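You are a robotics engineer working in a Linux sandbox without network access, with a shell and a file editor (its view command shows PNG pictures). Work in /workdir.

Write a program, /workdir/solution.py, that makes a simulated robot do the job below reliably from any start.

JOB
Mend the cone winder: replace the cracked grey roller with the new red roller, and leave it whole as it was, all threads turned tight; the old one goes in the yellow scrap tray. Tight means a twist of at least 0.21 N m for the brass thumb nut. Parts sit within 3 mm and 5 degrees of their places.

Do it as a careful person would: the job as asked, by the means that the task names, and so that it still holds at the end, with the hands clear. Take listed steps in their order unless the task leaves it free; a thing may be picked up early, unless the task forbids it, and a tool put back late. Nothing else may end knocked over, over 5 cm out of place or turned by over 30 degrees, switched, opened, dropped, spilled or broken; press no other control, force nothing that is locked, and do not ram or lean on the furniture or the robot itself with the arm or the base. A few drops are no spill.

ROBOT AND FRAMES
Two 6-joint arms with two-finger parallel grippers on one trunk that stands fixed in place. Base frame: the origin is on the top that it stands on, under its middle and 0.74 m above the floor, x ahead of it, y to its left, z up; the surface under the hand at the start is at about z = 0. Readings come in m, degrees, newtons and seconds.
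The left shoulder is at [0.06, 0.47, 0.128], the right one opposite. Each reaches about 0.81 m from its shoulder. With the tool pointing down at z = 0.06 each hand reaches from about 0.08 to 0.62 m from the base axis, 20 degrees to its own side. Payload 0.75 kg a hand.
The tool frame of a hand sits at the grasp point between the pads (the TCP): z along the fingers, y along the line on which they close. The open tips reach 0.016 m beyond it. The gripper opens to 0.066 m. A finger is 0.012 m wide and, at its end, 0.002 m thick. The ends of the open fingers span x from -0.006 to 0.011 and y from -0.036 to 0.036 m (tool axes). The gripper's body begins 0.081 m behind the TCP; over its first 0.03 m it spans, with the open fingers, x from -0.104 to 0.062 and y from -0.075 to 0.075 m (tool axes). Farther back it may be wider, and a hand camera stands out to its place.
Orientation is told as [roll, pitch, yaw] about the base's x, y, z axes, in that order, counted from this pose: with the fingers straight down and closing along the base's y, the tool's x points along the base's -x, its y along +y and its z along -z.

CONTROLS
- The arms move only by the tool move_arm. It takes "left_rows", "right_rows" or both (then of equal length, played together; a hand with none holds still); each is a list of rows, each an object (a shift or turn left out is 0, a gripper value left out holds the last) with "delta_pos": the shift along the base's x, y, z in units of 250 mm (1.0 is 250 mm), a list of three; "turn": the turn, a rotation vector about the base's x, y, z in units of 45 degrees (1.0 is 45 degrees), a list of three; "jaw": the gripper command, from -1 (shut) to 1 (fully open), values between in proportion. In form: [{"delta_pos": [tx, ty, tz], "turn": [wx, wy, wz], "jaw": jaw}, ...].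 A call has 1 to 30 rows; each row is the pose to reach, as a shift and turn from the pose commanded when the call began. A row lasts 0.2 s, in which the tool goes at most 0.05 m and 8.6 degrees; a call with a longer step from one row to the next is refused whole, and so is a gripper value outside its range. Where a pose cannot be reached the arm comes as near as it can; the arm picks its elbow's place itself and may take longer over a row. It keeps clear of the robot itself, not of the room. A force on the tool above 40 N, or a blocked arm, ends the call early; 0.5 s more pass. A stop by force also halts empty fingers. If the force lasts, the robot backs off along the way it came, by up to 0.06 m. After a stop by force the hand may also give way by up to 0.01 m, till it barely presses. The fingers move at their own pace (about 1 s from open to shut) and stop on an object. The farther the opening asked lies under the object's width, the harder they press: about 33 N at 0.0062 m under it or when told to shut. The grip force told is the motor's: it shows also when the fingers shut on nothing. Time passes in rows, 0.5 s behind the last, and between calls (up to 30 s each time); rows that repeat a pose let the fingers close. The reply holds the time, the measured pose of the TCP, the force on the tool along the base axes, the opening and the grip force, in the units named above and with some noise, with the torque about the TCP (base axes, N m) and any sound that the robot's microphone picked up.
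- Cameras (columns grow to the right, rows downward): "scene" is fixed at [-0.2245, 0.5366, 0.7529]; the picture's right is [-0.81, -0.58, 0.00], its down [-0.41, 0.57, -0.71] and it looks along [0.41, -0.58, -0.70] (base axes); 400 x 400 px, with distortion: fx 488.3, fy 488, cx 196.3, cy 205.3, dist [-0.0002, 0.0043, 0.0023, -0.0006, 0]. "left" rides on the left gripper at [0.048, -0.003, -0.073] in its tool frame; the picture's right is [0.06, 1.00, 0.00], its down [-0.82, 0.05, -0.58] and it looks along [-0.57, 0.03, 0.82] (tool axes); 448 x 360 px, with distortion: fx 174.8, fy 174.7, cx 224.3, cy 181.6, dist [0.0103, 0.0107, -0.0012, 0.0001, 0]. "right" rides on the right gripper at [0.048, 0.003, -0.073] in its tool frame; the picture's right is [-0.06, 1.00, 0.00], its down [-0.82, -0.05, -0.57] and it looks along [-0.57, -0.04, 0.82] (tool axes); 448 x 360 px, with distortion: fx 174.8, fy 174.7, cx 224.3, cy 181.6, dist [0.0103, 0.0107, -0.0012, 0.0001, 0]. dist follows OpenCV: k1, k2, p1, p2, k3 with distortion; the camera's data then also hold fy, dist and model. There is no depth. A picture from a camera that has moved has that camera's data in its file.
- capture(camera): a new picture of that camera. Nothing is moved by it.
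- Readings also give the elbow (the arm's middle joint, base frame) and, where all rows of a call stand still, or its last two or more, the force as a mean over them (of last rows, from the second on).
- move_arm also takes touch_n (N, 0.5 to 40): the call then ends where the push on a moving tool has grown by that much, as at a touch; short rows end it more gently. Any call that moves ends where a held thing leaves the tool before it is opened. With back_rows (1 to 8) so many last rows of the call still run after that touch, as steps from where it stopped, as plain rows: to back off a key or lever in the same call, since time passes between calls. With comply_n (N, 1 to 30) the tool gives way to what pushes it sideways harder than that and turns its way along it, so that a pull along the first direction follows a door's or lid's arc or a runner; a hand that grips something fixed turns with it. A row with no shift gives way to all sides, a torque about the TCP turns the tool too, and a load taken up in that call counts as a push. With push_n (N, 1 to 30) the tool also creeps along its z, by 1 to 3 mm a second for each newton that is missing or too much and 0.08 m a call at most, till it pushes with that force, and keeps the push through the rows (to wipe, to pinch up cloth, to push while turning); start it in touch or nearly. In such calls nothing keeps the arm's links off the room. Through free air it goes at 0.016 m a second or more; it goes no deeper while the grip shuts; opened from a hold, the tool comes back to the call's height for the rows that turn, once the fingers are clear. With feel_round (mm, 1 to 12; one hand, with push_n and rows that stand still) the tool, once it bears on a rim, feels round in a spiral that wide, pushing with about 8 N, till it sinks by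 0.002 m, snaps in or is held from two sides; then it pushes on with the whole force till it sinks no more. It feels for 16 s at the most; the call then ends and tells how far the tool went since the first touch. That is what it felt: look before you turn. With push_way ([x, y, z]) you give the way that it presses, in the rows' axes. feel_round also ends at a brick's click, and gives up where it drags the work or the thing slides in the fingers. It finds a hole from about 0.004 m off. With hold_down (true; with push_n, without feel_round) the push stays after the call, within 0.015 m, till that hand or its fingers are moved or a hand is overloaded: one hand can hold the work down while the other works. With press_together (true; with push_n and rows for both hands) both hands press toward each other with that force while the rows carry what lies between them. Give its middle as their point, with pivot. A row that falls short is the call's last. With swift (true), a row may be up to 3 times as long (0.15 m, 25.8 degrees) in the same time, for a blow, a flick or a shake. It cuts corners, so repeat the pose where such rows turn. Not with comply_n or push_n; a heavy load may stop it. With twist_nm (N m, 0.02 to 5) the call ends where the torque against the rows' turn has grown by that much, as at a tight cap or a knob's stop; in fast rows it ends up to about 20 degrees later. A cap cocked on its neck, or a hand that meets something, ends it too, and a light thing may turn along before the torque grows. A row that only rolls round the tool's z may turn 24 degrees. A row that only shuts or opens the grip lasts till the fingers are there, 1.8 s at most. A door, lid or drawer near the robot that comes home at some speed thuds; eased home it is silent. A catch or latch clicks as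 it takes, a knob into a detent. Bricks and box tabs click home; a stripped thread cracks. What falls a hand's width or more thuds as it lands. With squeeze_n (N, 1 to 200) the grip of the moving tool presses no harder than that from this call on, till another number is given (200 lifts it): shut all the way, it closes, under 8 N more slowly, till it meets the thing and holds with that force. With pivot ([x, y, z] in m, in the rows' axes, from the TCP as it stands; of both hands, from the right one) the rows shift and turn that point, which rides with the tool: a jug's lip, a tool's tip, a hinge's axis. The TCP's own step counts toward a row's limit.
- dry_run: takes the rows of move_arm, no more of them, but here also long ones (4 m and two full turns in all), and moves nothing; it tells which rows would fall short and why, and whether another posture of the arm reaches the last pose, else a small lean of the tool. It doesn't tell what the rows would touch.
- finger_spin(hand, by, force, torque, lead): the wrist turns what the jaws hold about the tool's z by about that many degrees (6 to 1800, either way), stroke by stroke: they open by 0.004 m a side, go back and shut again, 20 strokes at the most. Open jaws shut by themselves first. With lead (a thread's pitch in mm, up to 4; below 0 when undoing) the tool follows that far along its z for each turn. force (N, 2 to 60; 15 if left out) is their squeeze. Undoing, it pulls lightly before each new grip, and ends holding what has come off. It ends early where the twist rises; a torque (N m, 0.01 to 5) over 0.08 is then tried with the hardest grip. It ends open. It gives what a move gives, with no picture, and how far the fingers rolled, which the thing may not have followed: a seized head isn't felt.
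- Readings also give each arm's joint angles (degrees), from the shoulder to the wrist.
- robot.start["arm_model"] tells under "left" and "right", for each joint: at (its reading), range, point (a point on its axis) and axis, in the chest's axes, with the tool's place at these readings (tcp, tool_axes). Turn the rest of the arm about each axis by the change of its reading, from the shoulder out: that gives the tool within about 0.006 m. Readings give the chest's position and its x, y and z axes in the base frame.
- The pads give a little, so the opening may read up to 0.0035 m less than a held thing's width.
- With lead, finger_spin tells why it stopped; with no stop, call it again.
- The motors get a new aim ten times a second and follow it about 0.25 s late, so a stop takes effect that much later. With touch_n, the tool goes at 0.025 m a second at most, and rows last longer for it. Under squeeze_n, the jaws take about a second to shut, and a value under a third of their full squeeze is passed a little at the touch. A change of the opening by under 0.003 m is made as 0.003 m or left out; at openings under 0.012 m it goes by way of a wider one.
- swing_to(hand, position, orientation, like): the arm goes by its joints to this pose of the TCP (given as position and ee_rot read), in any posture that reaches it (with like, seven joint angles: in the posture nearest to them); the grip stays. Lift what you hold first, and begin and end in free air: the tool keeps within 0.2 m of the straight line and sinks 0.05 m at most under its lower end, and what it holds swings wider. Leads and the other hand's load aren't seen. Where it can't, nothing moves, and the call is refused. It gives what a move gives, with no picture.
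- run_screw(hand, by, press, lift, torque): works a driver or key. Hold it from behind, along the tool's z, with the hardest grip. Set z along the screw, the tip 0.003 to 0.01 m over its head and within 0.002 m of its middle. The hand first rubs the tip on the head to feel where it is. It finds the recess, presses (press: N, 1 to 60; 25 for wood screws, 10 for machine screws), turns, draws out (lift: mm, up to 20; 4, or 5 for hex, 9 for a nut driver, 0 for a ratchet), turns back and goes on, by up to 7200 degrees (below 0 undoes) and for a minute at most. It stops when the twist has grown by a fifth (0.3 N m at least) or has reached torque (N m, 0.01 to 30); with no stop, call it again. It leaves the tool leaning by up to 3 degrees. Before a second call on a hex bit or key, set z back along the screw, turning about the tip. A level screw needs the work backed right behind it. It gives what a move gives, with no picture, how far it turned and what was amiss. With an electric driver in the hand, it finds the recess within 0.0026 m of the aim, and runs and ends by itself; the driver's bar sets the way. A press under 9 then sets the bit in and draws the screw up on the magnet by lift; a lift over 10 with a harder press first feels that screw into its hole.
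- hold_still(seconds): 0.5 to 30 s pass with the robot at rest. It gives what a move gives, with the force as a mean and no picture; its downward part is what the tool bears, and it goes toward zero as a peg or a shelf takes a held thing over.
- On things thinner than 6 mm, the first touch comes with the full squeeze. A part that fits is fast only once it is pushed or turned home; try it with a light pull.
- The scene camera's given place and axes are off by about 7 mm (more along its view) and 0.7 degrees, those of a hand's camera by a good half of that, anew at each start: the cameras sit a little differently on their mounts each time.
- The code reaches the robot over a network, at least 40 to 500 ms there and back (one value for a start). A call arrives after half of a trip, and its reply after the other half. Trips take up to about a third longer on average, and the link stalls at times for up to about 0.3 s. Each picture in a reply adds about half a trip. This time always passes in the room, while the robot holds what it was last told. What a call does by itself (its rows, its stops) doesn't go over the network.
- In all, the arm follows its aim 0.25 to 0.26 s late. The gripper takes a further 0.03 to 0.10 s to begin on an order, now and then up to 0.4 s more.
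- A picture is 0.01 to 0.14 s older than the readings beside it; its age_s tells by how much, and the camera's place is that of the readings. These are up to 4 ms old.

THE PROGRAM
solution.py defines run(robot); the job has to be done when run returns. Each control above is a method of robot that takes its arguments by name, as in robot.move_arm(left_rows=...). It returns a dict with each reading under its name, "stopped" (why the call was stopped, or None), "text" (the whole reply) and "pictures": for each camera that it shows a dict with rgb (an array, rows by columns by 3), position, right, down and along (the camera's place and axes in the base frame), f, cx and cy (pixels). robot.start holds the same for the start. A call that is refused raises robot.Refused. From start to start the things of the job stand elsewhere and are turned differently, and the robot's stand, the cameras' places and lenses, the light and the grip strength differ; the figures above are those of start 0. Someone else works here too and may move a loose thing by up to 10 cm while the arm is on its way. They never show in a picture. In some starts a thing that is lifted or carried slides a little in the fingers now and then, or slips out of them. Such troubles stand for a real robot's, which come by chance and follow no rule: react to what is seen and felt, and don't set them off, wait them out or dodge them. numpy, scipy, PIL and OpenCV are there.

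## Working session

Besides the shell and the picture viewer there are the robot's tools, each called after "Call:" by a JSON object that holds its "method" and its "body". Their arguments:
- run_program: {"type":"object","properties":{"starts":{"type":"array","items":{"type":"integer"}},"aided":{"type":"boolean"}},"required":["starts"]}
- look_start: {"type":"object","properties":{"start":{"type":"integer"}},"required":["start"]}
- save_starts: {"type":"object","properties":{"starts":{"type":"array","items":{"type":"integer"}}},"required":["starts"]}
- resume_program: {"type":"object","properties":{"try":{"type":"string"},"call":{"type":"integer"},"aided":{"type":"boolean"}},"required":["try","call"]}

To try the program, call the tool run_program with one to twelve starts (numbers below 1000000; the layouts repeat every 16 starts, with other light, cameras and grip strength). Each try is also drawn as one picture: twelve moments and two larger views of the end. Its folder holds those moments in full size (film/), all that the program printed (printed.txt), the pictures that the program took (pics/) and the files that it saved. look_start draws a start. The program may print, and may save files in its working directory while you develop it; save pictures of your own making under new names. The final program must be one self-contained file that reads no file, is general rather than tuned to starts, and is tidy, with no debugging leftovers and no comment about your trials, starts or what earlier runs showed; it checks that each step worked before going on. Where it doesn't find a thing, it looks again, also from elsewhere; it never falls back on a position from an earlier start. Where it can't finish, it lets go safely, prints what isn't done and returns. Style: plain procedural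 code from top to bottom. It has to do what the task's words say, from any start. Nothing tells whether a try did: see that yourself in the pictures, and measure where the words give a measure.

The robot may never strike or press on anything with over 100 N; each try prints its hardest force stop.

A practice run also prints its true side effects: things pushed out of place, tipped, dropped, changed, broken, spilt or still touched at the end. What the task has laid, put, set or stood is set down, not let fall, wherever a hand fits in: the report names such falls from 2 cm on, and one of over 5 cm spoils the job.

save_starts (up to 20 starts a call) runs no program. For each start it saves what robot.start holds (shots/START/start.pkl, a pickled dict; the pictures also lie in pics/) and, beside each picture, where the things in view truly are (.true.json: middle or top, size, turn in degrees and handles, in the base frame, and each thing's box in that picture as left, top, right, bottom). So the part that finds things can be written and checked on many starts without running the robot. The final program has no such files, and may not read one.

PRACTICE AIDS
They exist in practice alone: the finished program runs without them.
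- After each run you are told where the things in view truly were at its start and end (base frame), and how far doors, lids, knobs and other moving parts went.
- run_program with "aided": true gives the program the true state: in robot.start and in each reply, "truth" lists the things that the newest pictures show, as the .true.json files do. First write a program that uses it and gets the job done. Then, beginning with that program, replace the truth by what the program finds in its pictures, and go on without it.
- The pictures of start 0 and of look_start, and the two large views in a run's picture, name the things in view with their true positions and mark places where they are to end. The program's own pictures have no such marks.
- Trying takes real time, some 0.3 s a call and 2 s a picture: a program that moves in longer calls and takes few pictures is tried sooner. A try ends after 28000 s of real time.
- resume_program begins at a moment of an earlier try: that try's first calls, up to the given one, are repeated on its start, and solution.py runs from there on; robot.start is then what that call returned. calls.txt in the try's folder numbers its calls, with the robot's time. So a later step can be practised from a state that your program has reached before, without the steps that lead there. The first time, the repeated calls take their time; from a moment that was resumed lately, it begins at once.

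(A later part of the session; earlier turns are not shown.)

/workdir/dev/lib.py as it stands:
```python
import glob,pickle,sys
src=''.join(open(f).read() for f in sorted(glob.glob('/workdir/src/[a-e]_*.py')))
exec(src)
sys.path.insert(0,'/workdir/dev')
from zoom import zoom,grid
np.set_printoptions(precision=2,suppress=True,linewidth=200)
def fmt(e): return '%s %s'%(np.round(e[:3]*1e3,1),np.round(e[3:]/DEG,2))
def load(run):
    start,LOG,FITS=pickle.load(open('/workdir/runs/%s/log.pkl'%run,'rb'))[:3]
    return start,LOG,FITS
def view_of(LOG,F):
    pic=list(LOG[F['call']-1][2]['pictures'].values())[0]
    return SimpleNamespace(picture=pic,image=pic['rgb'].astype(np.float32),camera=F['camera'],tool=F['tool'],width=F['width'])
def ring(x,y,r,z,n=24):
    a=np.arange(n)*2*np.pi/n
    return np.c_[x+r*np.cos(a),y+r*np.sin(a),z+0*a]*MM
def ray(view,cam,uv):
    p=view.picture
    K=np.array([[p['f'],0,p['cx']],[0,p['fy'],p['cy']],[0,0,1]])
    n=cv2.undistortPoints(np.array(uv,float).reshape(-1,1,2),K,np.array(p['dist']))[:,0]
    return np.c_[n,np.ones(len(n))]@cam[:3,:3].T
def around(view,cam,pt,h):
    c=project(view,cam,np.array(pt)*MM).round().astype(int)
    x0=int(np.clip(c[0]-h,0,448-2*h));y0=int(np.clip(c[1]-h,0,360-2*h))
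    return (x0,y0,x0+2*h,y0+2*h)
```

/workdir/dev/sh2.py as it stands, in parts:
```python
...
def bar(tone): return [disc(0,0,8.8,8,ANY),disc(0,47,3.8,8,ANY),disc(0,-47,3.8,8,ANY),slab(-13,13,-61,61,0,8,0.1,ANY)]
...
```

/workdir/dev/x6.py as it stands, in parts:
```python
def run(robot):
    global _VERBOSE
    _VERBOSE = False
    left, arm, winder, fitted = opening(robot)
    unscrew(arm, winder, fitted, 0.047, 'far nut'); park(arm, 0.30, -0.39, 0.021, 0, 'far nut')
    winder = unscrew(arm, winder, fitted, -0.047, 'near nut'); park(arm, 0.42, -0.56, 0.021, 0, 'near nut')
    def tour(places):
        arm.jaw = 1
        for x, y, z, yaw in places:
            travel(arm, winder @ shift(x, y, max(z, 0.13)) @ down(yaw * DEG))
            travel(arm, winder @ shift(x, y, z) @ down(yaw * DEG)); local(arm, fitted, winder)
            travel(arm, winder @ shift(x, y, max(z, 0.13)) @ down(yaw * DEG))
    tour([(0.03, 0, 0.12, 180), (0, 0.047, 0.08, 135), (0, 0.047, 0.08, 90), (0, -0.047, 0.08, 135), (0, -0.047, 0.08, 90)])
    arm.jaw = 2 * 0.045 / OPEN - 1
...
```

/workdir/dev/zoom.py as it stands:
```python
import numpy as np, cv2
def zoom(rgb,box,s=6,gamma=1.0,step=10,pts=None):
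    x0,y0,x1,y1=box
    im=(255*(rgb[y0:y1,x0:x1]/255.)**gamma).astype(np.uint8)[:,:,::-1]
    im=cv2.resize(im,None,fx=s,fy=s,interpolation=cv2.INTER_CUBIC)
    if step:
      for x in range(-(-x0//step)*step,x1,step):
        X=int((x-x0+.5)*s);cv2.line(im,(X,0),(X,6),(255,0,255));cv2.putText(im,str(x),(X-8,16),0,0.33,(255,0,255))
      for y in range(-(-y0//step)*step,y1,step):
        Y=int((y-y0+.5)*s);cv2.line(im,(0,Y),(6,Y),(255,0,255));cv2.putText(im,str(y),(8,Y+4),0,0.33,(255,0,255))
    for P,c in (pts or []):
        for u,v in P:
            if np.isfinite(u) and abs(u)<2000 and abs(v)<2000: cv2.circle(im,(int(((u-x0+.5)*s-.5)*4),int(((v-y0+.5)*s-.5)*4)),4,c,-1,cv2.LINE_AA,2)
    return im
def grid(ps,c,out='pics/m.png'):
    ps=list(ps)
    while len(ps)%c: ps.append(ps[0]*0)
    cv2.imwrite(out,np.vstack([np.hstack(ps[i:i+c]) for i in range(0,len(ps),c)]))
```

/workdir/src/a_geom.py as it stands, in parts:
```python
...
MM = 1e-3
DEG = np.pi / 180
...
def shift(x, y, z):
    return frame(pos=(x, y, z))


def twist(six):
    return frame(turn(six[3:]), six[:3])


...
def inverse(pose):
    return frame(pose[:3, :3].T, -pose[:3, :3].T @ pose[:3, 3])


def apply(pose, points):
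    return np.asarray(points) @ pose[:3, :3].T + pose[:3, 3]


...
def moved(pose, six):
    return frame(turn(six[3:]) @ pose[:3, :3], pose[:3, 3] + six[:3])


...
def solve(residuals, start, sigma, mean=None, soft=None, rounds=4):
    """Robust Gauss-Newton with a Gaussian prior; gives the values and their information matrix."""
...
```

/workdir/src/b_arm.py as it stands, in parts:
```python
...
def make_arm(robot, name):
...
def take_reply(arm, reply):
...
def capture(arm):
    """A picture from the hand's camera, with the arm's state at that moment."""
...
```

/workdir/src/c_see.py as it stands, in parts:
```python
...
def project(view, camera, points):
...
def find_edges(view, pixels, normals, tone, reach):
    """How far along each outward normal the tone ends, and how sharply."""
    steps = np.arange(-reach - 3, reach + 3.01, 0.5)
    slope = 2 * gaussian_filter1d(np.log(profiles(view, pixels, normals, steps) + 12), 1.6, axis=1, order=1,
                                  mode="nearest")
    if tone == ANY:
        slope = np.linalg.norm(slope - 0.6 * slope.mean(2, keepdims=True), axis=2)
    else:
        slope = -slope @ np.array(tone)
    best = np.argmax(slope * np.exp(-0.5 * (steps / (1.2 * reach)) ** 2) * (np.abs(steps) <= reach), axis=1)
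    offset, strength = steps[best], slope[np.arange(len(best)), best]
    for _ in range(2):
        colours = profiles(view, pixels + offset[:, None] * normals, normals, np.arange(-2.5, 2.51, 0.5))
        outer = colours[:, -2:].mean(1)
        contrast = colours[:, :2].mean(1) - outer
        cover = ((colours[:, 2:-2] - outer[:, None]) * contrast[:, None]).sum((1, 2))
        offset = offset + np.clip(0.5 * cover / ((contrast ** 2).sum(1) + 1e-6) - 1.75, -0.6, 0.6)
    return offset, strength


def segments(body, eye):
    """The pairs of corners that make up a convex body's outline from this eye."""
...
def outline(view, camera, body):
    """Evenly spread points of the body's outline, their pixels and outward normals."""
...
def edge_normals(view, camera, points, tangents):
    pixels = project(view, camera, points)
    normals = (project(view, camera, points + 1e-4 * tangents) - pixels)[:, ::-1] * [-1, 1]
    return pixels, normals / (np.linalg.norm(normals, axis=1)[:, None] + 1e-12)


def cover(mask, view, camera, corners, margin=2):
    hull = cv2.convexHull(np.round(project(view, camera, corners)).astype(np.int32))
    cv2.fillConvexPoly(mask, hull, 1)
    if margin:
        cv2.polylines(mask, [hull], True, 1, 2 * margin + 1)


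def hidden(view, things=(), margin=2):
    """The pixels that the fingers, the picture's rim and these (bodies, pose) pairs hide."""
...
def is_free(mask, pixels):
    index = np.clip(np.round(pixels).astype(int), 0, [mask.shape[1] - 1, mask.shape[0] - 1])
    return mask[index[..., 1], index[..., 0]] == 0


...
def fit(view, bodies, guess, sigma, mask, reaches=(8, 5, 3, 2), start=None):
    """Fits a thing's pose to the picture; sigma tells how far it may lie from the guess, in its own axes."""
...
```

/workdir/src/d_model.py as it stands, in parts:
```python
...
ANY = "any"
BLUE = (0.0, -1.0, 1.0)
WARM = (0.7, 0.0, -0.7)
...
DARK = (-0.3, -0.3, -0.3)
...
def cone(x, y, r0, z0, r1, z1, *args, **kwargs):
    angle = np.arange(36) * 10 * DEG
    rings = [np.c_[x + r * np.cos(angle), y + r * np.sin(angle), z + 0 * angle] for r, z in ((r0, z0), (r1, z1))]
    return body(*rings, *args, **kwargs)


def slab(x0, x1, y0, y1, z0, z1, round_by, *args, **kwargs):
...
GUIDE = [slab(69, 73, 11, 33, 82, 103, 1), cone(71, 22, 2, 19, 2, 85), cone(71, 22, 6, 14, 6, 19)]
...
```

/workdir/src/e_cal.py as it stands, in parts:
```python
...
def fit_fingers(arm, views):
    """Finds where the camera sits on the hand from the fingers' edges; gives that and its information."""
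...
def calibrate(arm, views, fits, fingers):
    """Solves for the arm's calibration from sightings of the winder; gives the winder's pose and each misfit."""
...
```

View /workdir/pics/m2.png

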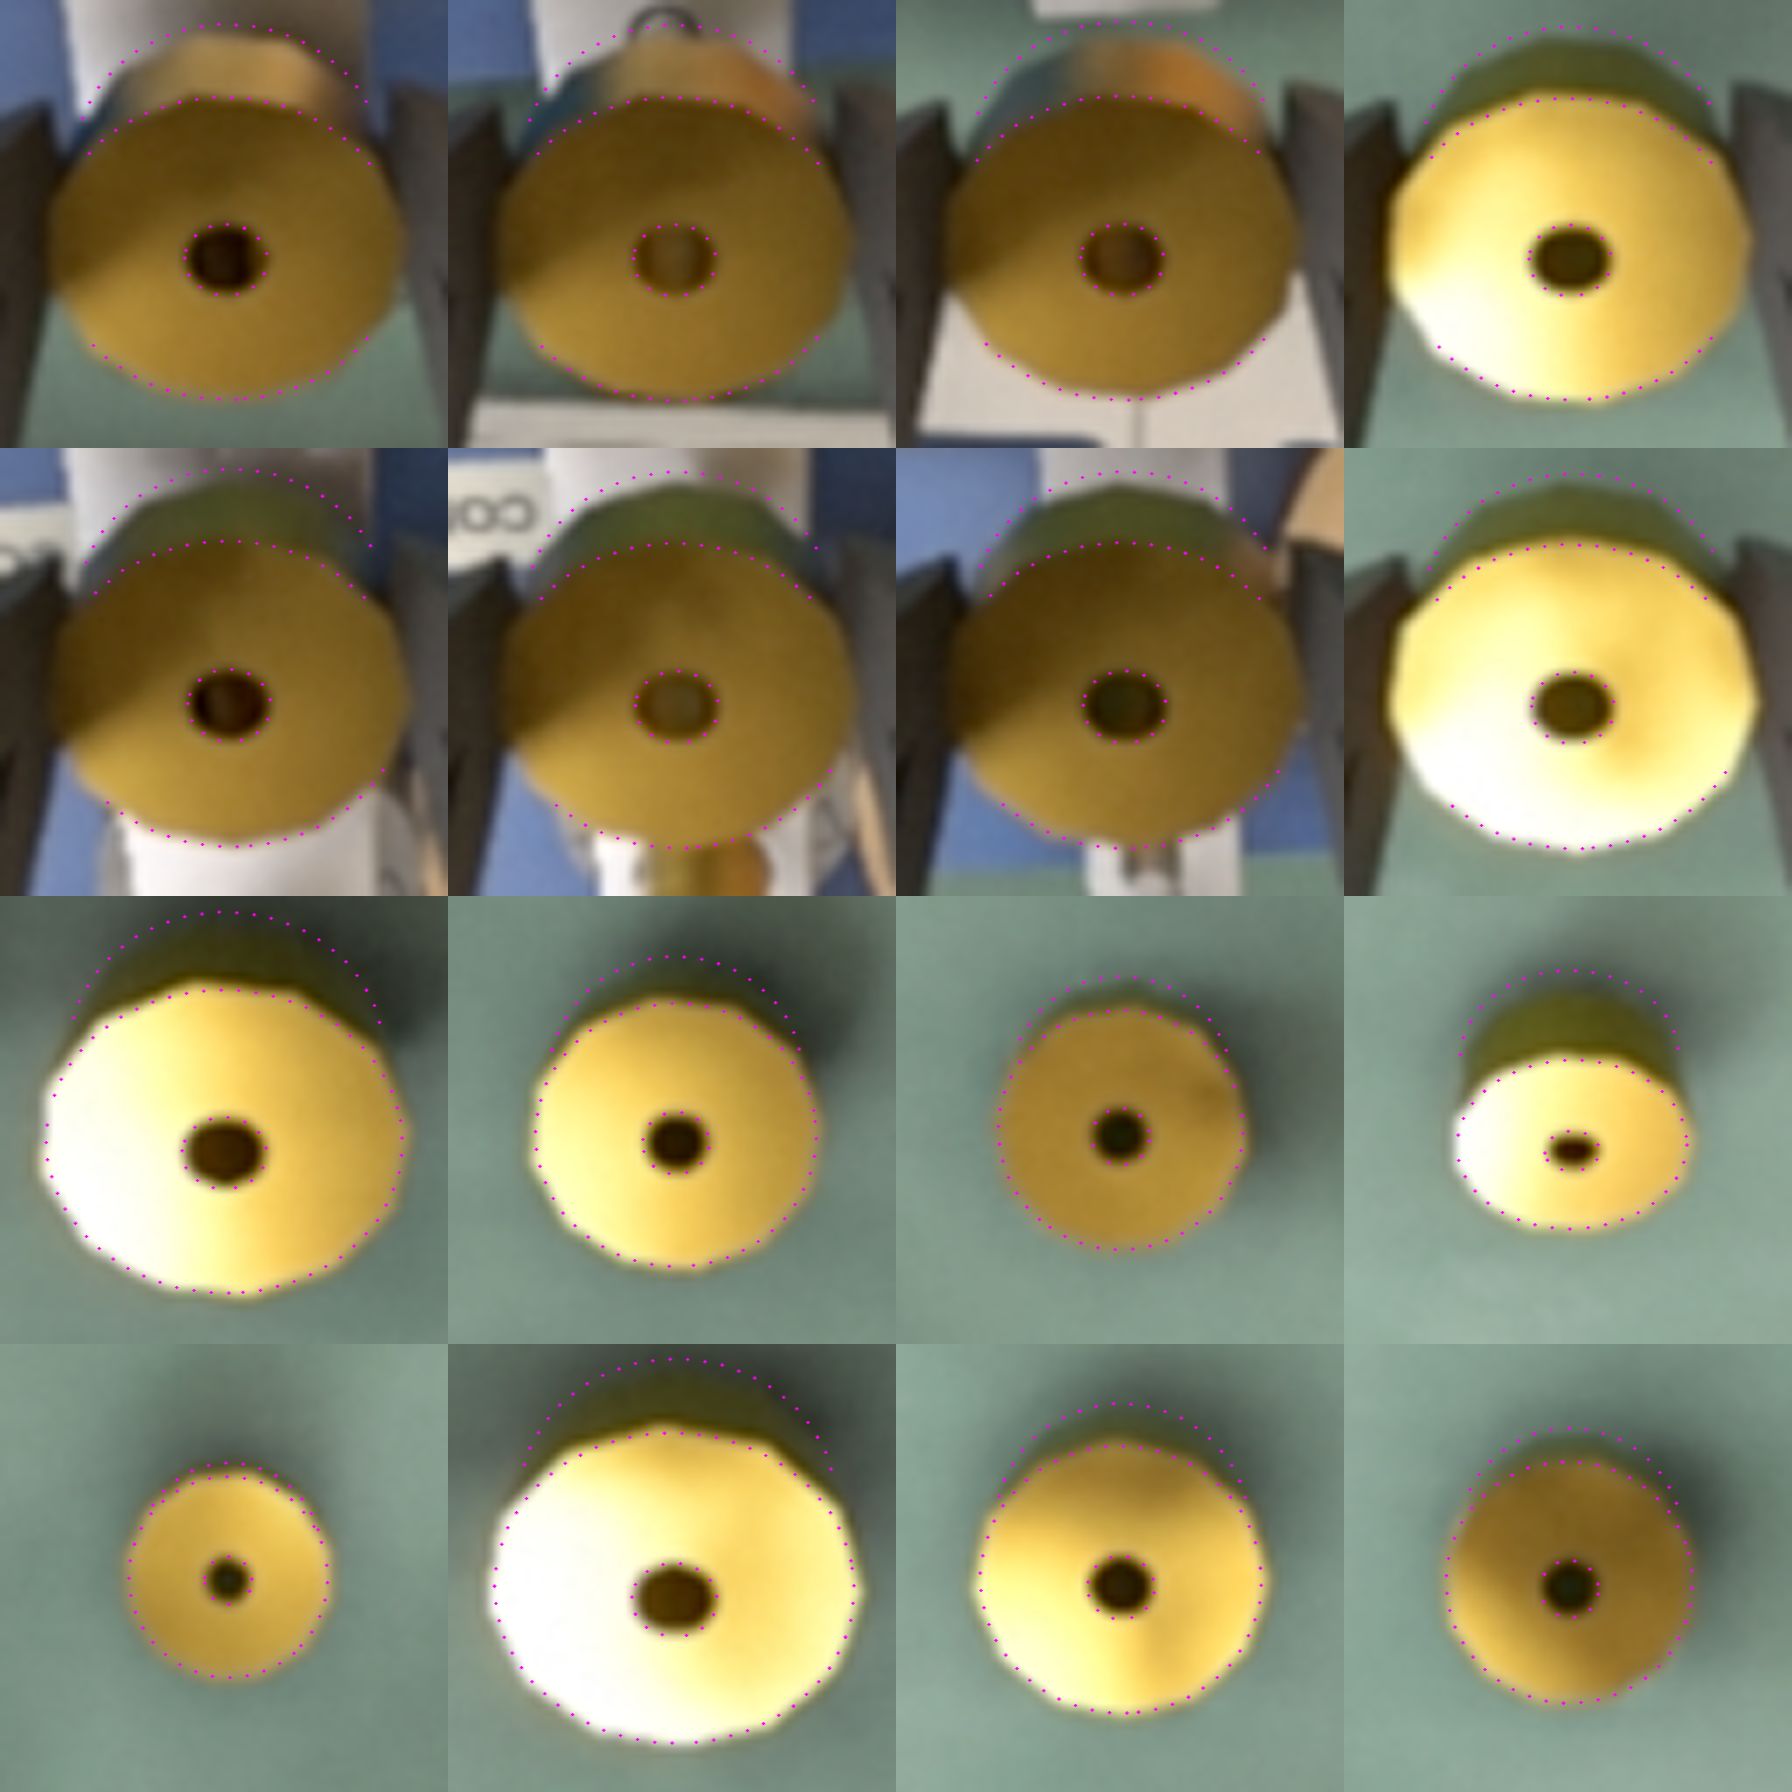

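```bash
cd /workdir && python3 - <<'E'
import re
s=open('src/c_see.py').read()
s=s.replace("normals, np.arange(-2.5, 2.51, 0.5))\n","normals, np.arange(-2.5, 2.51, 0.5)) ** 2.2\n")
open('src/c_see.py','w').write(s)
E
cat > dev/ba3.py <<'E'
exec(open('/workdir/dev/lib.py').read())
from scipy.optimize import least_squares
from scipy.sparse import lil_matrix
def disc(x,y,r,z,tone,**k): return cone(x,y,r,z-0.02,r,z,tone,"tb",hides=False,**k)
P0=dict(px0=(-138,.5),px1=(82,.5),pw=(65,.1),pz0=(2.5,2),pz1=(14,.3),pr=(16,3),wx=(-73,.5),wr=(52,.3),wz0=(24,5),wz1=(32,.3),lx0=(16.2,2),lx1=(77,2),ly0=(-42.3,2),ly1=(-28,2),
 sy=(47,.3),postr0=(9,1),postr1=(8,1),bw=(13,.2),bl=(61,.3),bz=(48,.2),cr0=(23,.5),cr1=(13,1),cz=(141,.3),ch=(4.3,1),nr=(13.75,.5),nh=(3.3,.5),nz0=(51.5,3),pinr=(4,.5),pinz=(93,.01),rr=(20,.3),sr=(8,.3))
names=list(P0)
def model(x,nb):
    p=SimpleNamespace(**dict(zip(names,x)))
    B=[(b,'guide') for b in GUIDE]
    if nb>=20: B+=[(disc(0,0,p.ch,p.cz,DARK,reach=5),'corehole'),(disc(0,0,p.cr1,p.cz,ANY,reach=3),'coretop'),(cone(0,0,p.cr0,56,p.cr1,p.cz,ANY,'bs',reach=5),'core')]
    for y,lim in((p.sy,17),(-p.sy,16)):
        if nb>=lim: B+=[(disc(0,y,p.nh,63,DARK,reach=3),'nuthole'),(disc(0,y,p.nr,63,ANY,reach=3),'nuttop'),(cone(0,y,p.nr,p.nz0,p.nr,63,None),'nut')]
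    if nb<20: B+=[(cone(0,0,p.pinr,66,p.pinr,p.pinz,ANY,'s',reach=3),'pin'),(cone(0,0,4,93,2.3,98),'tip')]
    if nb>=14: B+=[(cone(0,0,p.sr,48,p.sr,66,ANY,'st',reach=3),'sleeve')]
    B+=[(cone(0,y,3,48,3,58),'stud') for y in(47,-47)]
    if nb>=15: B+=[(slab(-p.bw,p.bw,-p.bl,p.bl,40,p.bz,0.1,ANY,reach=3),'bar')]
    if nb>=14: B+=[(cone(0,0,8,34,8,48),'sl'),(cone(0,0,p.rr,18,p.rr,34,ANY,reach=3),'roller')]
    B+=[(cone(0,0,4,14,4,66),'pinlow')]+[(cone(0,y,3,40,3,48),'stud') for y in(47,-47)]
    B+=[(cone(0,y,p.postr0,14,p.postr1,40,BLUE if 0 else None),'post') for y in(p.sy,-p.sy)]
    B+=[(cone(-110,0,7,32,7,68),'handle'),(cone(p.wx,0,p.wr,p.wz0,p.wr,p.wz1,WARM),'wheel'),(slab(p.lx0,p.lx1,p.ly0,p.ly1,p.pz1-.01,p.pz1,.1,WARM,hides=False),'label'),(slab(p.px0,p.px1,-p.pw,p.pw,p.pz0,p.pz1,p.pr,BLUE),'plate')]
    return B
V=[]
for run,rng in [('013_start13',range(1,28)),('013_start0',range(1,11)),('013_start8',range(1,11)),('012_start13',range(1,11))]:
    st,LOG,FITS=load(run)
    for i in rng:
        if i<len(FITS): V.append([view_of(LOG,FITS[i]),FITS[i]['pose'],FITS[i]['nb'],run,i])
x=np.array([P0[k][0] for k in names],float);x0=x.copy();sig=np.array([P0[k][1] for k in names])
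def observe(v,B,pose):
    cam=inverse(pose)@v.camera;mask=hidden(v);out=[]
    for bi,(b,nm) in enumerate(B):
        if b.tone is not None:
            corners=np.vstack([b.low,b.high]);pairs=segments(b,cam[:3,3])
            if len(pairs):
                seen=project(v,cam,corners);L=np.clip(np.linalg.norm(seen[pairs[:,1]]-seen[pairs[:,0]],axis=1),1e-6,500);ends=np.r_[0,np.cumsum(L)];marks=np.arange(1.25,ends[-1],2.5);k=np.searchsorted(ends,marks)-1;t=(marks-ends[k])/L[k]
                pts,px,nr=outline(v,cam,b);fr=is_free(mask,px)
                if fr.any():
                    o,s=find_edges(v,px[fr],nr[fr],b.tone,2);ok=s>.025
                    out.append((bi,pairs[k][fr][ok],t[fr][ok],(px[fr]+o[:,None]*nr[fr])[ok],nr[fr][ok]))
        if b.hides: cover(mask,v,cam,np.vstack([b.low,b.high]))
    return out
def resid(v,B,pose,obs):
    cam=inverse(pose)@v.camera;o=[]
    for bi,pr,t,px,nr in obs:
        c=np.vstack([B[bi][0].low,B[bi][0].high]);P=c[pr[:,0]]*(1-t[:,None])+c[pr[:,1]]*t[:,None]
        o.append(((project(v,cam,P)-px)*nr).sum(1))
    return o
for it in range(4):
    H=np.diag(sig**-2.);g=-(x-x0)/sig**2;stat={}
    M={nb:model(x,nb) for nb in set(w[2] for w in V)};D={nb:[model(x+1e-3*e,nb) for e in np.eye(len(x))] for nb in M}
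    for w in V:
        v,pose,nb=w[:3];B=M[nb]
        w[1]=pose=fit(v,[b for b,_ in B],pose,[.003]*3+[DEG]*3,hidden(v),(3,2,2)).pose
        obs=observe(v,B,pose);rs=resid(v,B,pose,obs);r=np.concatenate(rs)
        for o,q in zip(obs,rs): stat.setdefault(B[o[0]][1],[]).extend(q)
        Jp=np.array([(np.concatenate(resid(v,B,pose@twist(1e-6*e),obs))-r)/1e-6 for e in np.eye(6)]).T
        Jx=np.array([(np.concatenate(resid(v,Bd,pose,obs))-r)/1e-3 for Bd in D[nb]]).T
        W=1/(1+(r/.35)**2)/1.0
        A=Jp.T@(Jp*W[:,None]);Bm=Jp.T@(Jx*W[:,None]);Ai=np.linalg.inv(A)
        H+=Jx.T@(Jx*W[:,None])-Bm.T@Ai@Bm;g-=Jx.T@(W*r)-Bm.T@Ai@(Jp.T@(W*r))
    x+=np.linalg.solve(H,g)
    print(' '.join('%s=%.2f'%kv for kv in zip(names,x)))
print({k:(len(q),round(np.median(q),2),round(np.median(np.abs(q)),2),round(np.mean(np.abs(q)<.7),2)) for k,q in stat.items()})
for w in V: print(w[3],w[4],w[2],fmt(np.r_[w[1][:3,3],Rotation.from_matrix(w[1][:3,:3]).as_euler('xyz')]))
E
time python3 dev/ba3.py
```

```text
px0=-137.92 px1=82.19 pw=64.88 pz0=2.81 pz1=13.52 pr=15.92 wx=-73.33 wr=52.31 wz0=24.75 wz1=31.83 lx0=16.35 lx1=77.12 ly0=-42.37 ly1=-28.19 sy=47.26 postr0=9.00 postr1=8.00 bw=12.88 bl=61.03 bz=47.95 cr0=23.15 cr1=12.95 cz=141.32 ch=4.45 nr=13.84 nh=3.37 nz0=51.50 pinr=4.05 pinz=93.00 rr=20.08 sr=8.07
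px0=-137.83 px1=82.28 pw=64.81 pz0=3.02 pz1=13.37 pr=15.85 wx=-73.42 wr=52.45 wz0=25.97 wz1=31.68 lx0=16.42 lx1=77.19 ly0=-42.41 ly1=-28.24 sy=47.36 postr0=9.00 postr1=8.00 bw=12.83 bl=61.06 bz=47.97 cr0=23.21 cr1=12.92 cz=141.50 ch=4.52 nr=13.87 nh=3.40 nz0=51.50 pinr=4.07 pinz=93.00 rr=20.13 sr=8.08
px0=-137.80 px1=82.33 pw=64.78 pz0=3.21 pz1=13.32 pr=15.77 wx=-73.43 wr=52.52 wz0=27.27 wz1=31.59 lx0=16.46 lx1=77.23 ly0=-42.43 ly1=-28.27 sy=47.41 postr0=9.00 postr1=8.00 bw=12.81 bl=61.08 bz=47.95 cr0=23.23 cr1=12.91 cz=141.61 ch=4.55 nr=13.88 nh=3.40 nz0=51.50 pinr=4.08 pinz=93.00 rr=20.16 sr=8.08
px0=-137.79 px1=82.36 pw=64.76 pz0=3.37 pz1=13.30 pr=15.71 wx=-73.43 wr=52.56 wz0=28.21 wz1=31.54 lx0=16.49 lx1=77.25 ly0=-42.45 ly1=-28.29 sy=47.42 postr0=9.00 postr1=8.00 bw=12.80 bl=61.10 bz=47.93 cr0=23.24 cr1=12.89 cz=141.68 ch=4.55 nr=13.88 nh=3.41 nz0=51.50 pinr=4.09 pinz=93.00 rr=20.18 sr=8.08
{'corehole': (398, np.float64(-0.01), np.float64(0.15), np.float64(1.0)), 'coretop': (1022, np.float64(0.58), np.float64(0.79), np.float64(0.44)), 'core': (2215, np.float64(-0.05), np.float64(0.18), np.float64(0.91)), 'nuthole': (500, np.float64(0.02), np.float64(0.18), np.float64(0.8)), 'nuttop': (2033, np.float64(-0.0), np.float64(0.17), np.float64(0.86)), 'bar': (2373, np.float64(0.06), np.float64(0.25), np.float64(0.81)), 'roller': (870, np.float64(-0.03), np.float64(0.27), np.float64(0.8)), 'wheel': (3393, np.float64(0.01), np.float64(0.16), np.float64(0.9)), 'label': (3010, np.float64(-0.0), np.float64(0.1), np.float64(0.99)), 'plate': (7290, np.float64(0.05), np.float64(0.16), np.float64(0.95)), 'pin': (364, np.float64(-0.03), np.float64(0.21), np.float64(0.81)), 'sleeve': (339, np.float64(-0.02), np.float64(0.26), np.float64(0.73))}
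013_start13 1 20 [ 168.7 -141.4   -5.5] [ -2.84   1.54 -89.75]
013_start13 2 20 [ 185.5 -149.     0.3] [ -0.04   0.14 -89.89]
013_start13 3 20 [ 184.3 -152.9    0.1] [ -0.07  -0.02 -90.15]
013_start13 4 20 [ 182.  -152.4   -2.3] [ -0.07  -0.16 -89.59]
013_start13 5 20 [ 187.4 -151.9   -1.2] [ -0.09  -0.01 -90.04]
013_start13 6 20 [ 188.8 -153.8   -2.1] [  0.03   0.22 -91.07]
013_start13 7 20 [ 185.9 -155.7   -1.6] [ -0.1    0.01 -90.37]
013_start13 8 20 [ 184.6 -155.5   -2. ] [ -0.04  -0.11 -90.19]
013_start13 9 20 [ 184.8 -155.4   -1.3] [ -0.01  -0.23 -90.08]
013_start13 10 17 [ 185.4 -154.7    0. ] [ -0.02  -0.08 -90.08]
013_start13 11 16 [ 186.9 -155.4   -0.5] [  0.24   0.05 -90.15]
013_start13 12 15 [ 185.1 -155.4   -0.4] [  0.13  -0.26 -90.1 ]
013_start13 13 15 [ 185.  -154.4    0.1] [  0.13  -0.08 -90.04]
013_start13 14 15 [ 185.7 -154.7    0.3] [ -0.02  -0.06 -90.14]
013_start13 15 15 [ 186.5 -155.2   -0.4] [ -0.15  -0.28 -90.31]
013_start13 16 15 [ 186.9 -155.3   -0.4] [ -0.33   0.02 -90.14]
013_start13 17 15 [ 186.  -155.1   -0. ] [ -0.13  -0.03 -90.07]
013_start13 18 15 [ 185.9 -154.6    0.6] [ -0.37   0.18 -90.12]
013_start13 19 14 [ 185.1 -155.7   -0.6] [  0.01  -0.12 -90.12]
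013_start13 20 14 [ 185.2 -155.4   -0.1] [ -0.01  -0.08 -90.2 ]
013_start13 21 14 [ 185.4 -154.7    0.1] [ -0.13  -0.13 -90.1 ]
013_start13 22 14 [ 186.  -155.1   -0. ] [ -0.36  -0.   -90.06]
013_start13 23 14 [ 185.2 -155.2   -0.3] [  0.04  -0.14 -90.37]
013_start13 24 12 [ 185.1 -155.4   -0.9] [  0.14   0.03 -90.17]
013_start13 25 12 [ 185.1 -155.3   -0.2] [  0.1   -0.08 -90.16]
013_start13 26 12 [ 185.6 -154.9    0.2] [ -0.19  -0.18 -90.11]
013_start13 27 12 [ 185.8 -154.8   -0.1] [ -0.3   -0.01 -90.08]
013_start0 1 20 [165.4   7.4  -6.6] [ -0.94  -0.34 -82.18]
013_start0 2 20 [174.6  13.    1.4] [ -0.54  -0.1  -82.69]
013_start0 3 20 [171.9   7.2   0.8] [  0.06  -0.14 -80.07]
013_start0 4 20 [169.    8.5  -2.3] [  0.04  -0.35 -79.7 ]
013_start0 5 20 [173.9   9.3  -1.2] [  0.01  -0.02 -79.07]
013_start0 6 20 [175.3   8.6  -1.1] [  0.06   0.35 -80.22]
013_start0 7 20 [174.2   6.5  -1.4] [  0.13   0.03 -80.13]
013_start0 8 20 [172.6   6.2  -2.3] [  0.06  -0.17 -79.9 ]
013_start0 9 20 [172.4   6.1  -1.2] [ -0.05  -0.31 -79.9 ]
013_start0 10 17 [172.8   7.    0.4] [ -0.08  -0.   -79.85]
013_start8 1 20 [175.2 -46.8  -8.7] [ -1.61  -3.69 -92.2 ]
013_start8 2 20 [180.9 -14.4   0.5] [  0.07  -0.11 -92.26]
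013_start8 3 20 [179.2 -21.7   1.2] [ -0.07  -0.29 -92.82]
013_start8 4 20 [177.4 -19.2  -2.6] [  0.13  -0.5  -92.42]
013_start8 5 20 [181.6 -17.6  -1.1] [ -0.14   0.16 -92.63]
013_start8 6 20 [181.8 -20.1  -1.4] [  0.02   0.42 -93.36]
013_start8 7 20 [179.3 -22.4  -1.9] [  0.03   0.21 -92.97]
013_start8 8 20 [179.1 -22.9  -1.8] [ -0.1   -0.18 -92.91]
013_start8 9 20 [179.  -23.4  -0.8] [  0.01  -0.41 -92.99]
013_start8 10 17 [179.  -22.3   0.2] [  0.11   0.02 -92.89]
012_start13 1 20 [ 168.7 -141.4   -5.5] [ -2.84   1.54 -89.75]
012_start13 2 20 [ 185.5 -149.     0.1] [ -0.06   0.06 -89.92]
012_start13 3 20 [ 184.4 -152.3    0.3] [ -0.02  -0.06 -89.89]
012_start13 4 20 [ 182.1 -152.    -2.3] [ -0.12  -0.06 -89.48]
012_start13 5 20 [ 187.4 -151.5   -1.1] [ -0.11   0.   -89.99]
012_start13 6 20 [ 189.3 -153.3   -2.2] [  0.01   0.18 -91.01]
012_start13 7 20 [ 186.  -155.2   -1.5] [ -0.09   0.   -90.23]
012_start13 8 20 [ 184.9 -155.2   -1.9] [ -0.01  -0.08 -90.16]
012_start13 9 20 [ 185.  -155.2   -1.3] [  0.01  -0.21 -90.05]
012_start13 10 17 [ 185.5 -154.4   -0.2] [ -0.01  -0.08 -90.05]
real	0m12.912s
user	0m12.702s
sys	0m0.371s
```

```bash
cd /workdir && python3 - <<'E'
s=open('dev/ba3.py').read()
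s=s.replace("px0=(-138,.5),px1=(82,.5),pw=(65,.1),pz0=(2.5,2),pz1=(14,.3),pr=(16,3),wx=(-73,.5),wr=(52,.3),wz0=(24,5),wz1=(32,.3)","px0=(-138,1),px1=(82,1),pw=(65,1),pz0=(2.5,2),pz1=(13,2),lz=(14,.3),pr=(16,3),wx=(-73,.01),wr=(52,.01),wz0=(27,5),wz1=(32,1)")
s=s.replace("sy=(47,.3)","sy=(47,.01)").replace("bl=(61,.3),bz=(48,.2)","bl=(61,.3),bz=(48,.01)").replace("p.pz1-.01,p.pz1,.1","p.lz-.01,p.lz,.1").replace("(disc(0,0,p.cr1,p.cz,ANY,reach=3),'coretop'),","").replace("range(4):\n    H","range(7):\n    H")
open('dev/ba3.py','w').write(s)
E
python3 dev/ba3.py | sed -n '6,36p'
```

```text
px0=-137.02 px1=81.71 pw=64.24 pz0=3.90 pz1=13.06 lz=13.99 pr=15.59 wx=-72.99 wr=52.01 wz0=28.42 wz1=31.49 lx0=16.37 lx1=76.29 ly0=-42.05 ly1=-28.06 sy=47.00 postr0=9.00 postr1=8.00 bw=12.66 bl=60.46 bz=48.00 cr0=22.94 cr1=13.00 cz=141.39 ch=4.49 nr=13.72 nh=3.37 nz0=51.50 pinr=4.04 pinz=93.00 rr=19.98 sr=7.97
px0=-137.02 px1=81.71 pw=64.23 pz0=3.92 pz1=13.07 lz=13.99 pr=15.58 wx=-72.99 wr=52.01 wz0=28.43 wz1=31.49 lx0=16.37 lx1=76.29 ly0=-42.05 ly1=-28.06 sy=47.00 postr0=9.00 postr1=8.00 bw=12.66 bl=60.46 bz=48.00 cr0=22.94 cr1=13.00 cz=141.39 ch=4.49 nr=13.72 nh=3.37 nz0=51.50 pinr=4.04 pinz=93.00 rr=19.98 sr=7.97
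{'corehole': (398, np.float64(0.02), np.float64(0.11), np.float64(1.0)), 'core': (2212, np.float64(-0.0), np.float64(0.15), np.float64(0.92)), 'nuthole': (500, np.float64(0.03), np.float64(0.17), np.float64(0.8)), 'nuttop': (2025, np.float64(-0.0), np.float64(0.16), np.float64(0.86)), 'bar': (2381, np.float64(0.04), np.float64(0.25), np.float64(0.82)), 'roller': (883, np.float64(0.01), np.float64(0.27), np.float64(0.8)), 'wheel': (3401, np.float64(-0.06), np.float64(0.17), np.float64(0.95)), 'label': (3006, np.float64(-0.01), np.float64(0.1), np.float64(1.0)), 'plate': (7270, np.float64(0.02), np.float64(0.14), np.float64(0.95)), 'pin': (373, np.float64(0.03), np.float64(0.23), np.float64(0.82)), 'sleeve': (340, np.float64(-0.02), np.float64(0.27), np.float64(0.73))}
013_start13 1 20 [ 168.7 -142.2   -3.4] [ -2.75   1.59 -89.73]
013_start13 2 20 [ 185.5 -150.1    1.5] [ -0.02   0.38 -89.89]
013_start13 3 20 [ 184.3 -154.1    0.9] [ -0.03   0.07 -90.11]
013_start13 4 20 [ 182.5 -153.5   -0.5] [ -0.08  -0.07 -89.46]
013_start13 5 20 [ 187.  -152.3    0.7] [  0.01   0.02 -90.01]
013_start13 6 20 [ 188.5 -153.6   -0. ] [  0.11   0.06 -91.07]
013_start13 7 20 [ 185.7 -155.7    0.7] [ -0.01  -0.16 -90.35]
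013_start13 8 20 [ 184.3 -156.3   -0. ] [  0.01  -0.03 -90.14]
013_start13 9 20 [ 184.8 -155.9    0.6] [  0.06  -0.16 -90.07]
013_start13 10 17 [ 185.5 -154.7    1.2] [  0.19  -0.15 -90.06]
013_start13 11 16 [ 186.  -155.4    0.8] [  0.28  -0.01 -90.17]
013_start13 12 15 [ 185.1 -156.     1.1] [  0.15  -0.2  -90.07]
013_start13 13 15 [ 185.1 -154.7    1.4] [  0.08  -0.03 -90.  ]
013_start13 14 15 [ 185.8 -154.7    1.4] [  0.12  -0.12 -90.11]
013_start13 15 15 [ 185.7 -155.5    0.8] [  0.02  -0.25 -90.32]
013_start13 16 15 [ 186.  -155.3    0.9] [ -0.02  -0.04 -90.2 ]
013_start13 17 15 [ 185.6 -155.1    1.2] [ -0.05  -0.09 -90.06]
013_start13 18 15 [ 185.5 -154.6    1.4] [ -0.28   0.06 -90.1 ]
013_start13 19 14 [ 185.1 -156.3    0.8] [  0.04  -0.12 -90.09]
013_start13 20 14 [ 185.2 -155.9    1.2] [  0.01  -0.08 -90.15]
013_start13 21 14 [ 185.  -155.     1.3] [ -0.02  -0.09 -90.06]
013_start13 22 14 [ 185.6 -155.1    1.2] [ -0.2   -0.03 -90.06]
013_start13 23 14 [ 185.2 -155.6    1. ] [  0.    -0.18 -90.23]
013_start13 24 12 [ 185.1 -156.     0.7] [  0.13  -0.03 -90.13]
013_start13 25 12 [ 185.1 -155.9    1. ] [  0.11  -0.08 -90.11]
013_start13 26 12 [ 185.2 -155.2    1.4] [ -0.11  -0.15 -90.08]
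013_start13 27 12 [ 185.4 -154.9    1.1] [ -0.12  -0.04 -90.08]
013_start0 1 20 [165.4   6.7  -4.6] [ -1.05  -0.26 -82.17]
```

```bash
cd /workdir && cat > src/d_model.py <<'E'
# ---------------------------------------------------------------- shapes, in mm
# The winder's frame lies on the table under the roller's pin, its x toward the yarn guide, its y along the bar.

ANY = "any"
BLUE = (0.0, -1.0, 1.0)
WARM = (0.7, 0.0, -0.7)
RED = (0.7, -0.7, 0.0)
YELLOW = (0.4, 0.3, -0.7)
DARK = (-0.3, -0.3, -0.3)


def body(low, high, tone=None, edges="tbs", reach=99, hides=True):
    """A convex body between two rings of corners; one without a tone only hides what lies behind it."""
    return SimpleNamespace(low=low * MM, high=high * MM, tone=tone, edges=edges, reach=reach, hides=hides)


def cone(x, y, r0, z0, r1, z1, *args, **kwargs):
    angle = np.arange(36) * 10 * DEG
    rings = [np.c_[x + r * np.cos(angle), y + r * np.sin(angle), z + 0 * angle] for r, z in ((r0, z0), (r1, z1))]
    return body(*rings, *args, **kwargs)


def rim(x, y, r, z, tone, reach=99):
    return cone(x, y, r, z - 0.02, r, z, tone, "tb", reach, False)


def slab(x0, x1, y0, y1, z0, z1, round_by, *args, **kwargs):
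    r = round_by
    corners = []
    for k, centre in enumerate([(x1 - r, y1 - r), (x0 + r, y1 - r), (x0 + r, y0 + r), (x1 - r, y0 + r)]):
        angle = (k + np.linspace(0, 1, 7 if r > 3 else 2)) * np.pi / 2
        corners.append(centre + r * np.c_[np.cos(angle), np.sin(angle)])
    corners = np.vstack(corners)
    return body(*[np.c_[corners, np.full(len(corners), z)] for z in (z0, z1)], *args, **kwargs)


def placed(bodies, pose, reach=99):
    return [SimpleNamespace(**{**vars(b), "low": apply(pose, b.low), "high": apply(pose, b.high),
                               "reach": min(b.reach, reach)}) for b in bodies]


def roller_shape(tone):
    return [rim(0, 0, 4.35, 48, DARK, 5), rim(0, 0, 8, 48, ANY, 5), cone(0, 0, 8, 16, 8, 48, ANY, "s", 3),
            cone(0, 0, 20, 0, 20, 16, tone)]


CORE = [rim(0, 0, 4.5, 85.2, DARK, 5), cone(0, 0, 22.95, 0, 13, 85.2, ANY)]
NUT = [rim(0, 0, 3.35, 15, DARK, 3), rim(0, 0, 13.75, 15, ANY), cone(0, 0, 13.75, 3.5, 13.75, 15, ANY, "b", 2)]
BAR = [rim(0, 0, 8.8, 8, ANY, 3), rim(0, 47, 3.8, 8, ANY, 2), rim(0, -47, 3.8, 8, ANY, 2),
       slab(-12.75, 12.75, -60.7, 60.7, 0.2, 7.9, 0.2, ANY)]
GUIDE = [slab(69, 73, 11, 33, 82, 103, 1), cone(71, 22, 2, 19, 2, 85), cone(71, 22, 6, 14, 6, 19)]
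BASE = [cone(0, 47, 9, 14, 8, 40), cone(0, -47, 9, 14, 8, 40), cone(-110, 0, 7, 32, 7, 68),
        cone(-73, 0, 52, 28.4, 52, 31.5, WARM), slab(16.35, 76.3, -42.05, -28.05, 13.98, 14, 0.1, WARM, hides=False),
        slab(-137, 81.7, -64.25, 64.25, 3.9, 13.05, 15.6, BLUE)]

# A finger's gripping face: x of its two long edges at the tip, how they spread behind it, and the tip's z.
FINGER = SimpleNamespace(far=-2.2 * MM, near=8.5 * MM, spread=0.303, tip=17.5 * MM, back=0.7 * MM, taper=0.06)

PARTS = {
    "core": (CORE, shift(0, 0, 0.056)),
    "far nut": (NUT, shift(0, 0.047, 0.048)),
    "near nut": (NUT, shift(0, -0.047, 0.048)),
    "bar": (BAR, shift(0, 0, 0.040)),
    "roller": (roller_shape(ANY), shift(0, 0, 0.018)),
}


def winder_bodies(fitted):
    """The winder with these parts on it, from front to back."""
    parts = {name: placed(shape, seat, 3) if name in fitted else [] for name, (shape, seat) in PARTS.items()}
    pin = [] if "core" in fitted else [cone(0, 0, 4, 66 if "roller" in fitted else 18, 4, 98)]
    studs = [cone(0, y, 3, 48 if "bar" in fitted else 40, 3, 58) for y in (47, -47)]
    sleeve = [cone(0, 0, 8, 48, 8, 66)] if "roller" in fitted else []
    return (GUIDE + parts["core"] + pin + sleeve + parts["far nut"] + parts["near nut"] + studs + parts["bar"]
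            + parts["roller"] + BASE)


def finger_hulls(width):
    def section(side, z, x0, x1, thick):
        return [[x, side * (width / 2 + y * MM), z * MM] for x in (x0 * MM, x1 * MM) for y in (0, thick)]

    hulls = []
    for side in (-1, 1):
        hulls.append(np.array(section(side, 17.5, -2.5, 9, 3) + section(side, -50, -23, 30, 33)))
        hulls.append(np.array(section(side, -45, -21, 36, 36) + section(side, -66, -42, 36, 36)))
    return hulls


def finger_edges(width):
    """Points on the edges of both gripping faces, and the edges' directions."""
    f = FINGER
    points, tangents = [], []
    for side in (-1, 1):
        far, near = np.linspace(3, 58, 22) * MM, np.linspace(3, 38, 16) * MM
        across = f.far + (f.near - f.far) * np.linspace(0.2, 0.8, 6)
        for x, behind, tangent in [(f.far - f.spread * far, far, [-f.spread, 0, -1]),
                                   (f.near + f.spread * near, near, [-f.spread, 0, 1]),
                                   (across, 0 * across, [-1, 0, 0])]:
            points.append(np.c_[x, side * (width / 2 + f.back + f.taper * behind), f.tip - behind])
            tangents.append(np.tile(side * np.array(tangent), (len(x), 1)))
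    return np.vstack(points), np.vstack(tangents)


E
cat >> dev/lib.py <<'E'

def replay(run,name='right'):
    """all views of one arm, with call numbers (cal at mean)"""
    st,LOG,F=load(run)
    rob=SimpleNamespace(start=st);arm=make_arm(rob,name);out={}
    for i,(n,k,r) in enumerate(LOG):
        if not isinstance(r,dict): continue
        if n=='capture':
            if k['camera']==name:
                rob.capture=lambda camera,r=r:r;out[i+1]=capture(arm)
        elif name+'_position' in r: take_reply(arm,r)
    return arm,out,LOG,F
E
cat > dev/fing2.py <<'E'
exec(open('/workdir/dev/lib.py').read())
G=[]
for run in ('013_start13','013_start0','013_start8','010_start8','010_start13'):
    arm,views,LOG,F=replay(run);vs=[];fs=[]
    for f in F[1:10] if run!='013_start13' else F[1:]:
        v=views[f['call']];v.camera=f['camera'];v.tool=f['tool']
        nb=f['nb'];fitted={n for n,l in(('core',20),('far nut',17),('near nut',16),('bar',15),('roller',14)) if nb>=l}
        g=fit(v,winder_bodies(fitted),f['pose'],[.004]*3+[DEG]*3,hidden(v,margin=4),(5,3,2,2));vs.append(v);fs.append(g)
    fg=fit_fingers(arm,vs[:8])
    loose=(fg[0],np.diag(np.r_[[1/(3*MM)**2]*2,1/(.5*MM)**2,[1/(.4*DEG)**2]*3]))
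    # calibrate uses the present cameras of the views only through `seen`
    w,mis=calibrate(arm,vs,fs,loose)
    print(run,'fingers',fmt(fg[0]),'free',fmt(arm.cal[:6]),arm.cal[6:]/DEG,np.round(mis,1),[round(g.share,2) for g in fs[:8]])
    G.append((arm,vs[:8],fg[0].copy()))
# finger shape given each camera's mount
keys=['far','near','spread','tip','back','taper']
for it in range(3):
    obs=[]
    for k,(arm,vs,x) in enumerate(G[:3]):
        for v in vs:
            P,T=finger_edges(v.width);px,nr=edge_normals(v,moved(arm.mount,x),P,T);o,s=find_edges(v,px,nr,DARK,2)
            keep=(s>.06)&(np.abs(px-[224,180])<[218,174]).all(1);obs.append((k,v,px+o[:,None]*nr,nr,keep))
    def res(z):
        for key,val in zip(keys,z[:6]): setattr(FINGER,key,val)
        o=[]
        for k,v,px,nr,keep in obs: o.append((((project(v,moved(G[k][0].mount,z[6+6*k:12+6*k]),finger_edges(v.width)[0])-px)*nr).sum(1))[keep])
        for k in range(3): o.append((z[6+6*k:12+6*k]-G[k][0].cal[:6])/np.r_[.15*MM,.15*MM,.3*MM,[.1*DEG]*3])
        return np.concatenate(o)
    z0=np.r_[[getattr(FINGER,k) for k in keys],np.concatenate([g[2] for g in G[:3]])]
    z,_=solve(res,z0,np.r_[.01,.01,.1,.01,.01,.1,[.01]*18],z0,soft=.5 if it else 2,rounds=3);r=res(z)
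    for k in range(3): G[k][2][:]=z[6+6*k:12+6*k]
    print(z[:6]*[1e3,1e3,100,1e3,1e3,100],np.median(np.abs(r)),[fmt(g[2]) for g in G[:3]])
E
python3 dev/fing2.py
```

```text
013_start13 fingers [ 0.   2.2 -2.5] [-0.05  0.39  0.05] free [ 0.5  1.4 -2. ] [-0.04  0.32  0.03] [-0.    0.1  -0.07 -3.04  0.6   0.53  0.    0.01  0.03  0.09  0.18 -0.  ] [0.8 1.3 2.2 1.5 2.3 1.1 2.3 1.2 0.6 1.  1.1 2.3 1.2 2.  1.4 1.8 0.8 1.4 3.3 1.2 1.2 0.8 0.9 1.3 0.6 0.6 1.1 1.4] [0.87, 0.92, 0.96, 0.88, 0.87, 0.96, 0.93, 0.87]
013_start0 fingers [-0.7 -1.6  0.3] [0.02 0.28 0.06] free [-1.6 -1.8  0.4] [-0.17  0.21  0.  ] [-0.   -0.59  0.45 -1.48 -0.66 -2.52  0.    0.02  0.04  0.15  0.12 -0.  ] [0.6 1.6 0.8 2.1 2.9 0.8 0.5 1.4 1.3 1.4] [0.88, 0.86, 0.91, 0.87, 0.87, 0.94, 0.92, 0.88]
013_start8 fingers [-5.1  7.  -0.1] [-0.21  0.07 -0.01] free [-5.5  7.5 -0.2] [-0.03 -0.17 -0.03] [-0.   -0.38 -0.08 -0.64 -2.99  0.92  0.    0.02  0.03  0.28  0.14  0.  ] [0.8 1.2 2.6 2.9 2.5 0.7 0.4 1.  0.9 2.2] [0.84, 0.85, 0.88, 0.87, 0.87, 0.92, 0.89, 0.87]
010_start8 fingers [-5.   7.1 -0.1] [-0.2   0.06 -0.01] free [-5.6  7.4 -0.1] [-0.03 -0.17 -0.03] [-0.   -0.49  0.07 -0.63 -3.06  0.87  0.    0.02  0.03  0.27  0.01  0.  ] [0.7 1.4 1.8 3.2 3.2 0.9 0.6 0.8 1.2 2.4] [0.87, 0.91, 0.88, 0.88, 0.88, 0.9, 0.89, 0.85]
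010_start13 fingers [ 0.   2.2 -2.4] [-0.06  0.39  0.05] free [ 0.1  1.5 -2.2] [-0.07  0.41  0.03] [-0.   -0.32  0.24 -3.02  0.56  0.54  0.    0.02  0.04  0.13  0.23 -0.  ] [0.5 0.8 1.5 1.7 2.1 0.5 0.8 0.7 0.7 1.2] [0.88, 0.89, 0.95, 0.89, 0.86, 0.96, 0.93, 0.86]
[-4.03  6.78 30.55 18.59  0.67  7.75] 0.2598356577600216 ['[-1.2  2.2 -2.5] [-0.06  0.38  0.03]', '[-1.7 -1.8  0.4] [-0.06  0.05  0.01]', '[-5.4  7.5  0.5] [-0.04 -0.71  0.15]']
[-4.28  6.5  30.74 17.44  0.47  7.9 ] 0.2024164114556871 ['[-1.5  2.4 -2.9] [-0.01  0.29  0.1 ]', '[-1.7 -1.7  0.4] [-0.02 -0.37  0.02]', '[-5.5  7.5  0.4] [ 0.01 -1.04  0.08]']
[-4.5   6.24 31.01 17.03  0.4   8.25] 0.19863386134896066 ['[-1.5  2.4 -3. ] [0.   0.09 0.1 ]', '[-1.6 -1.7  0.4] [-0.01 -0.62  0.01]', '[-5.5  7.5  0.3] [ 0.03 -1.26  0.08]']
```

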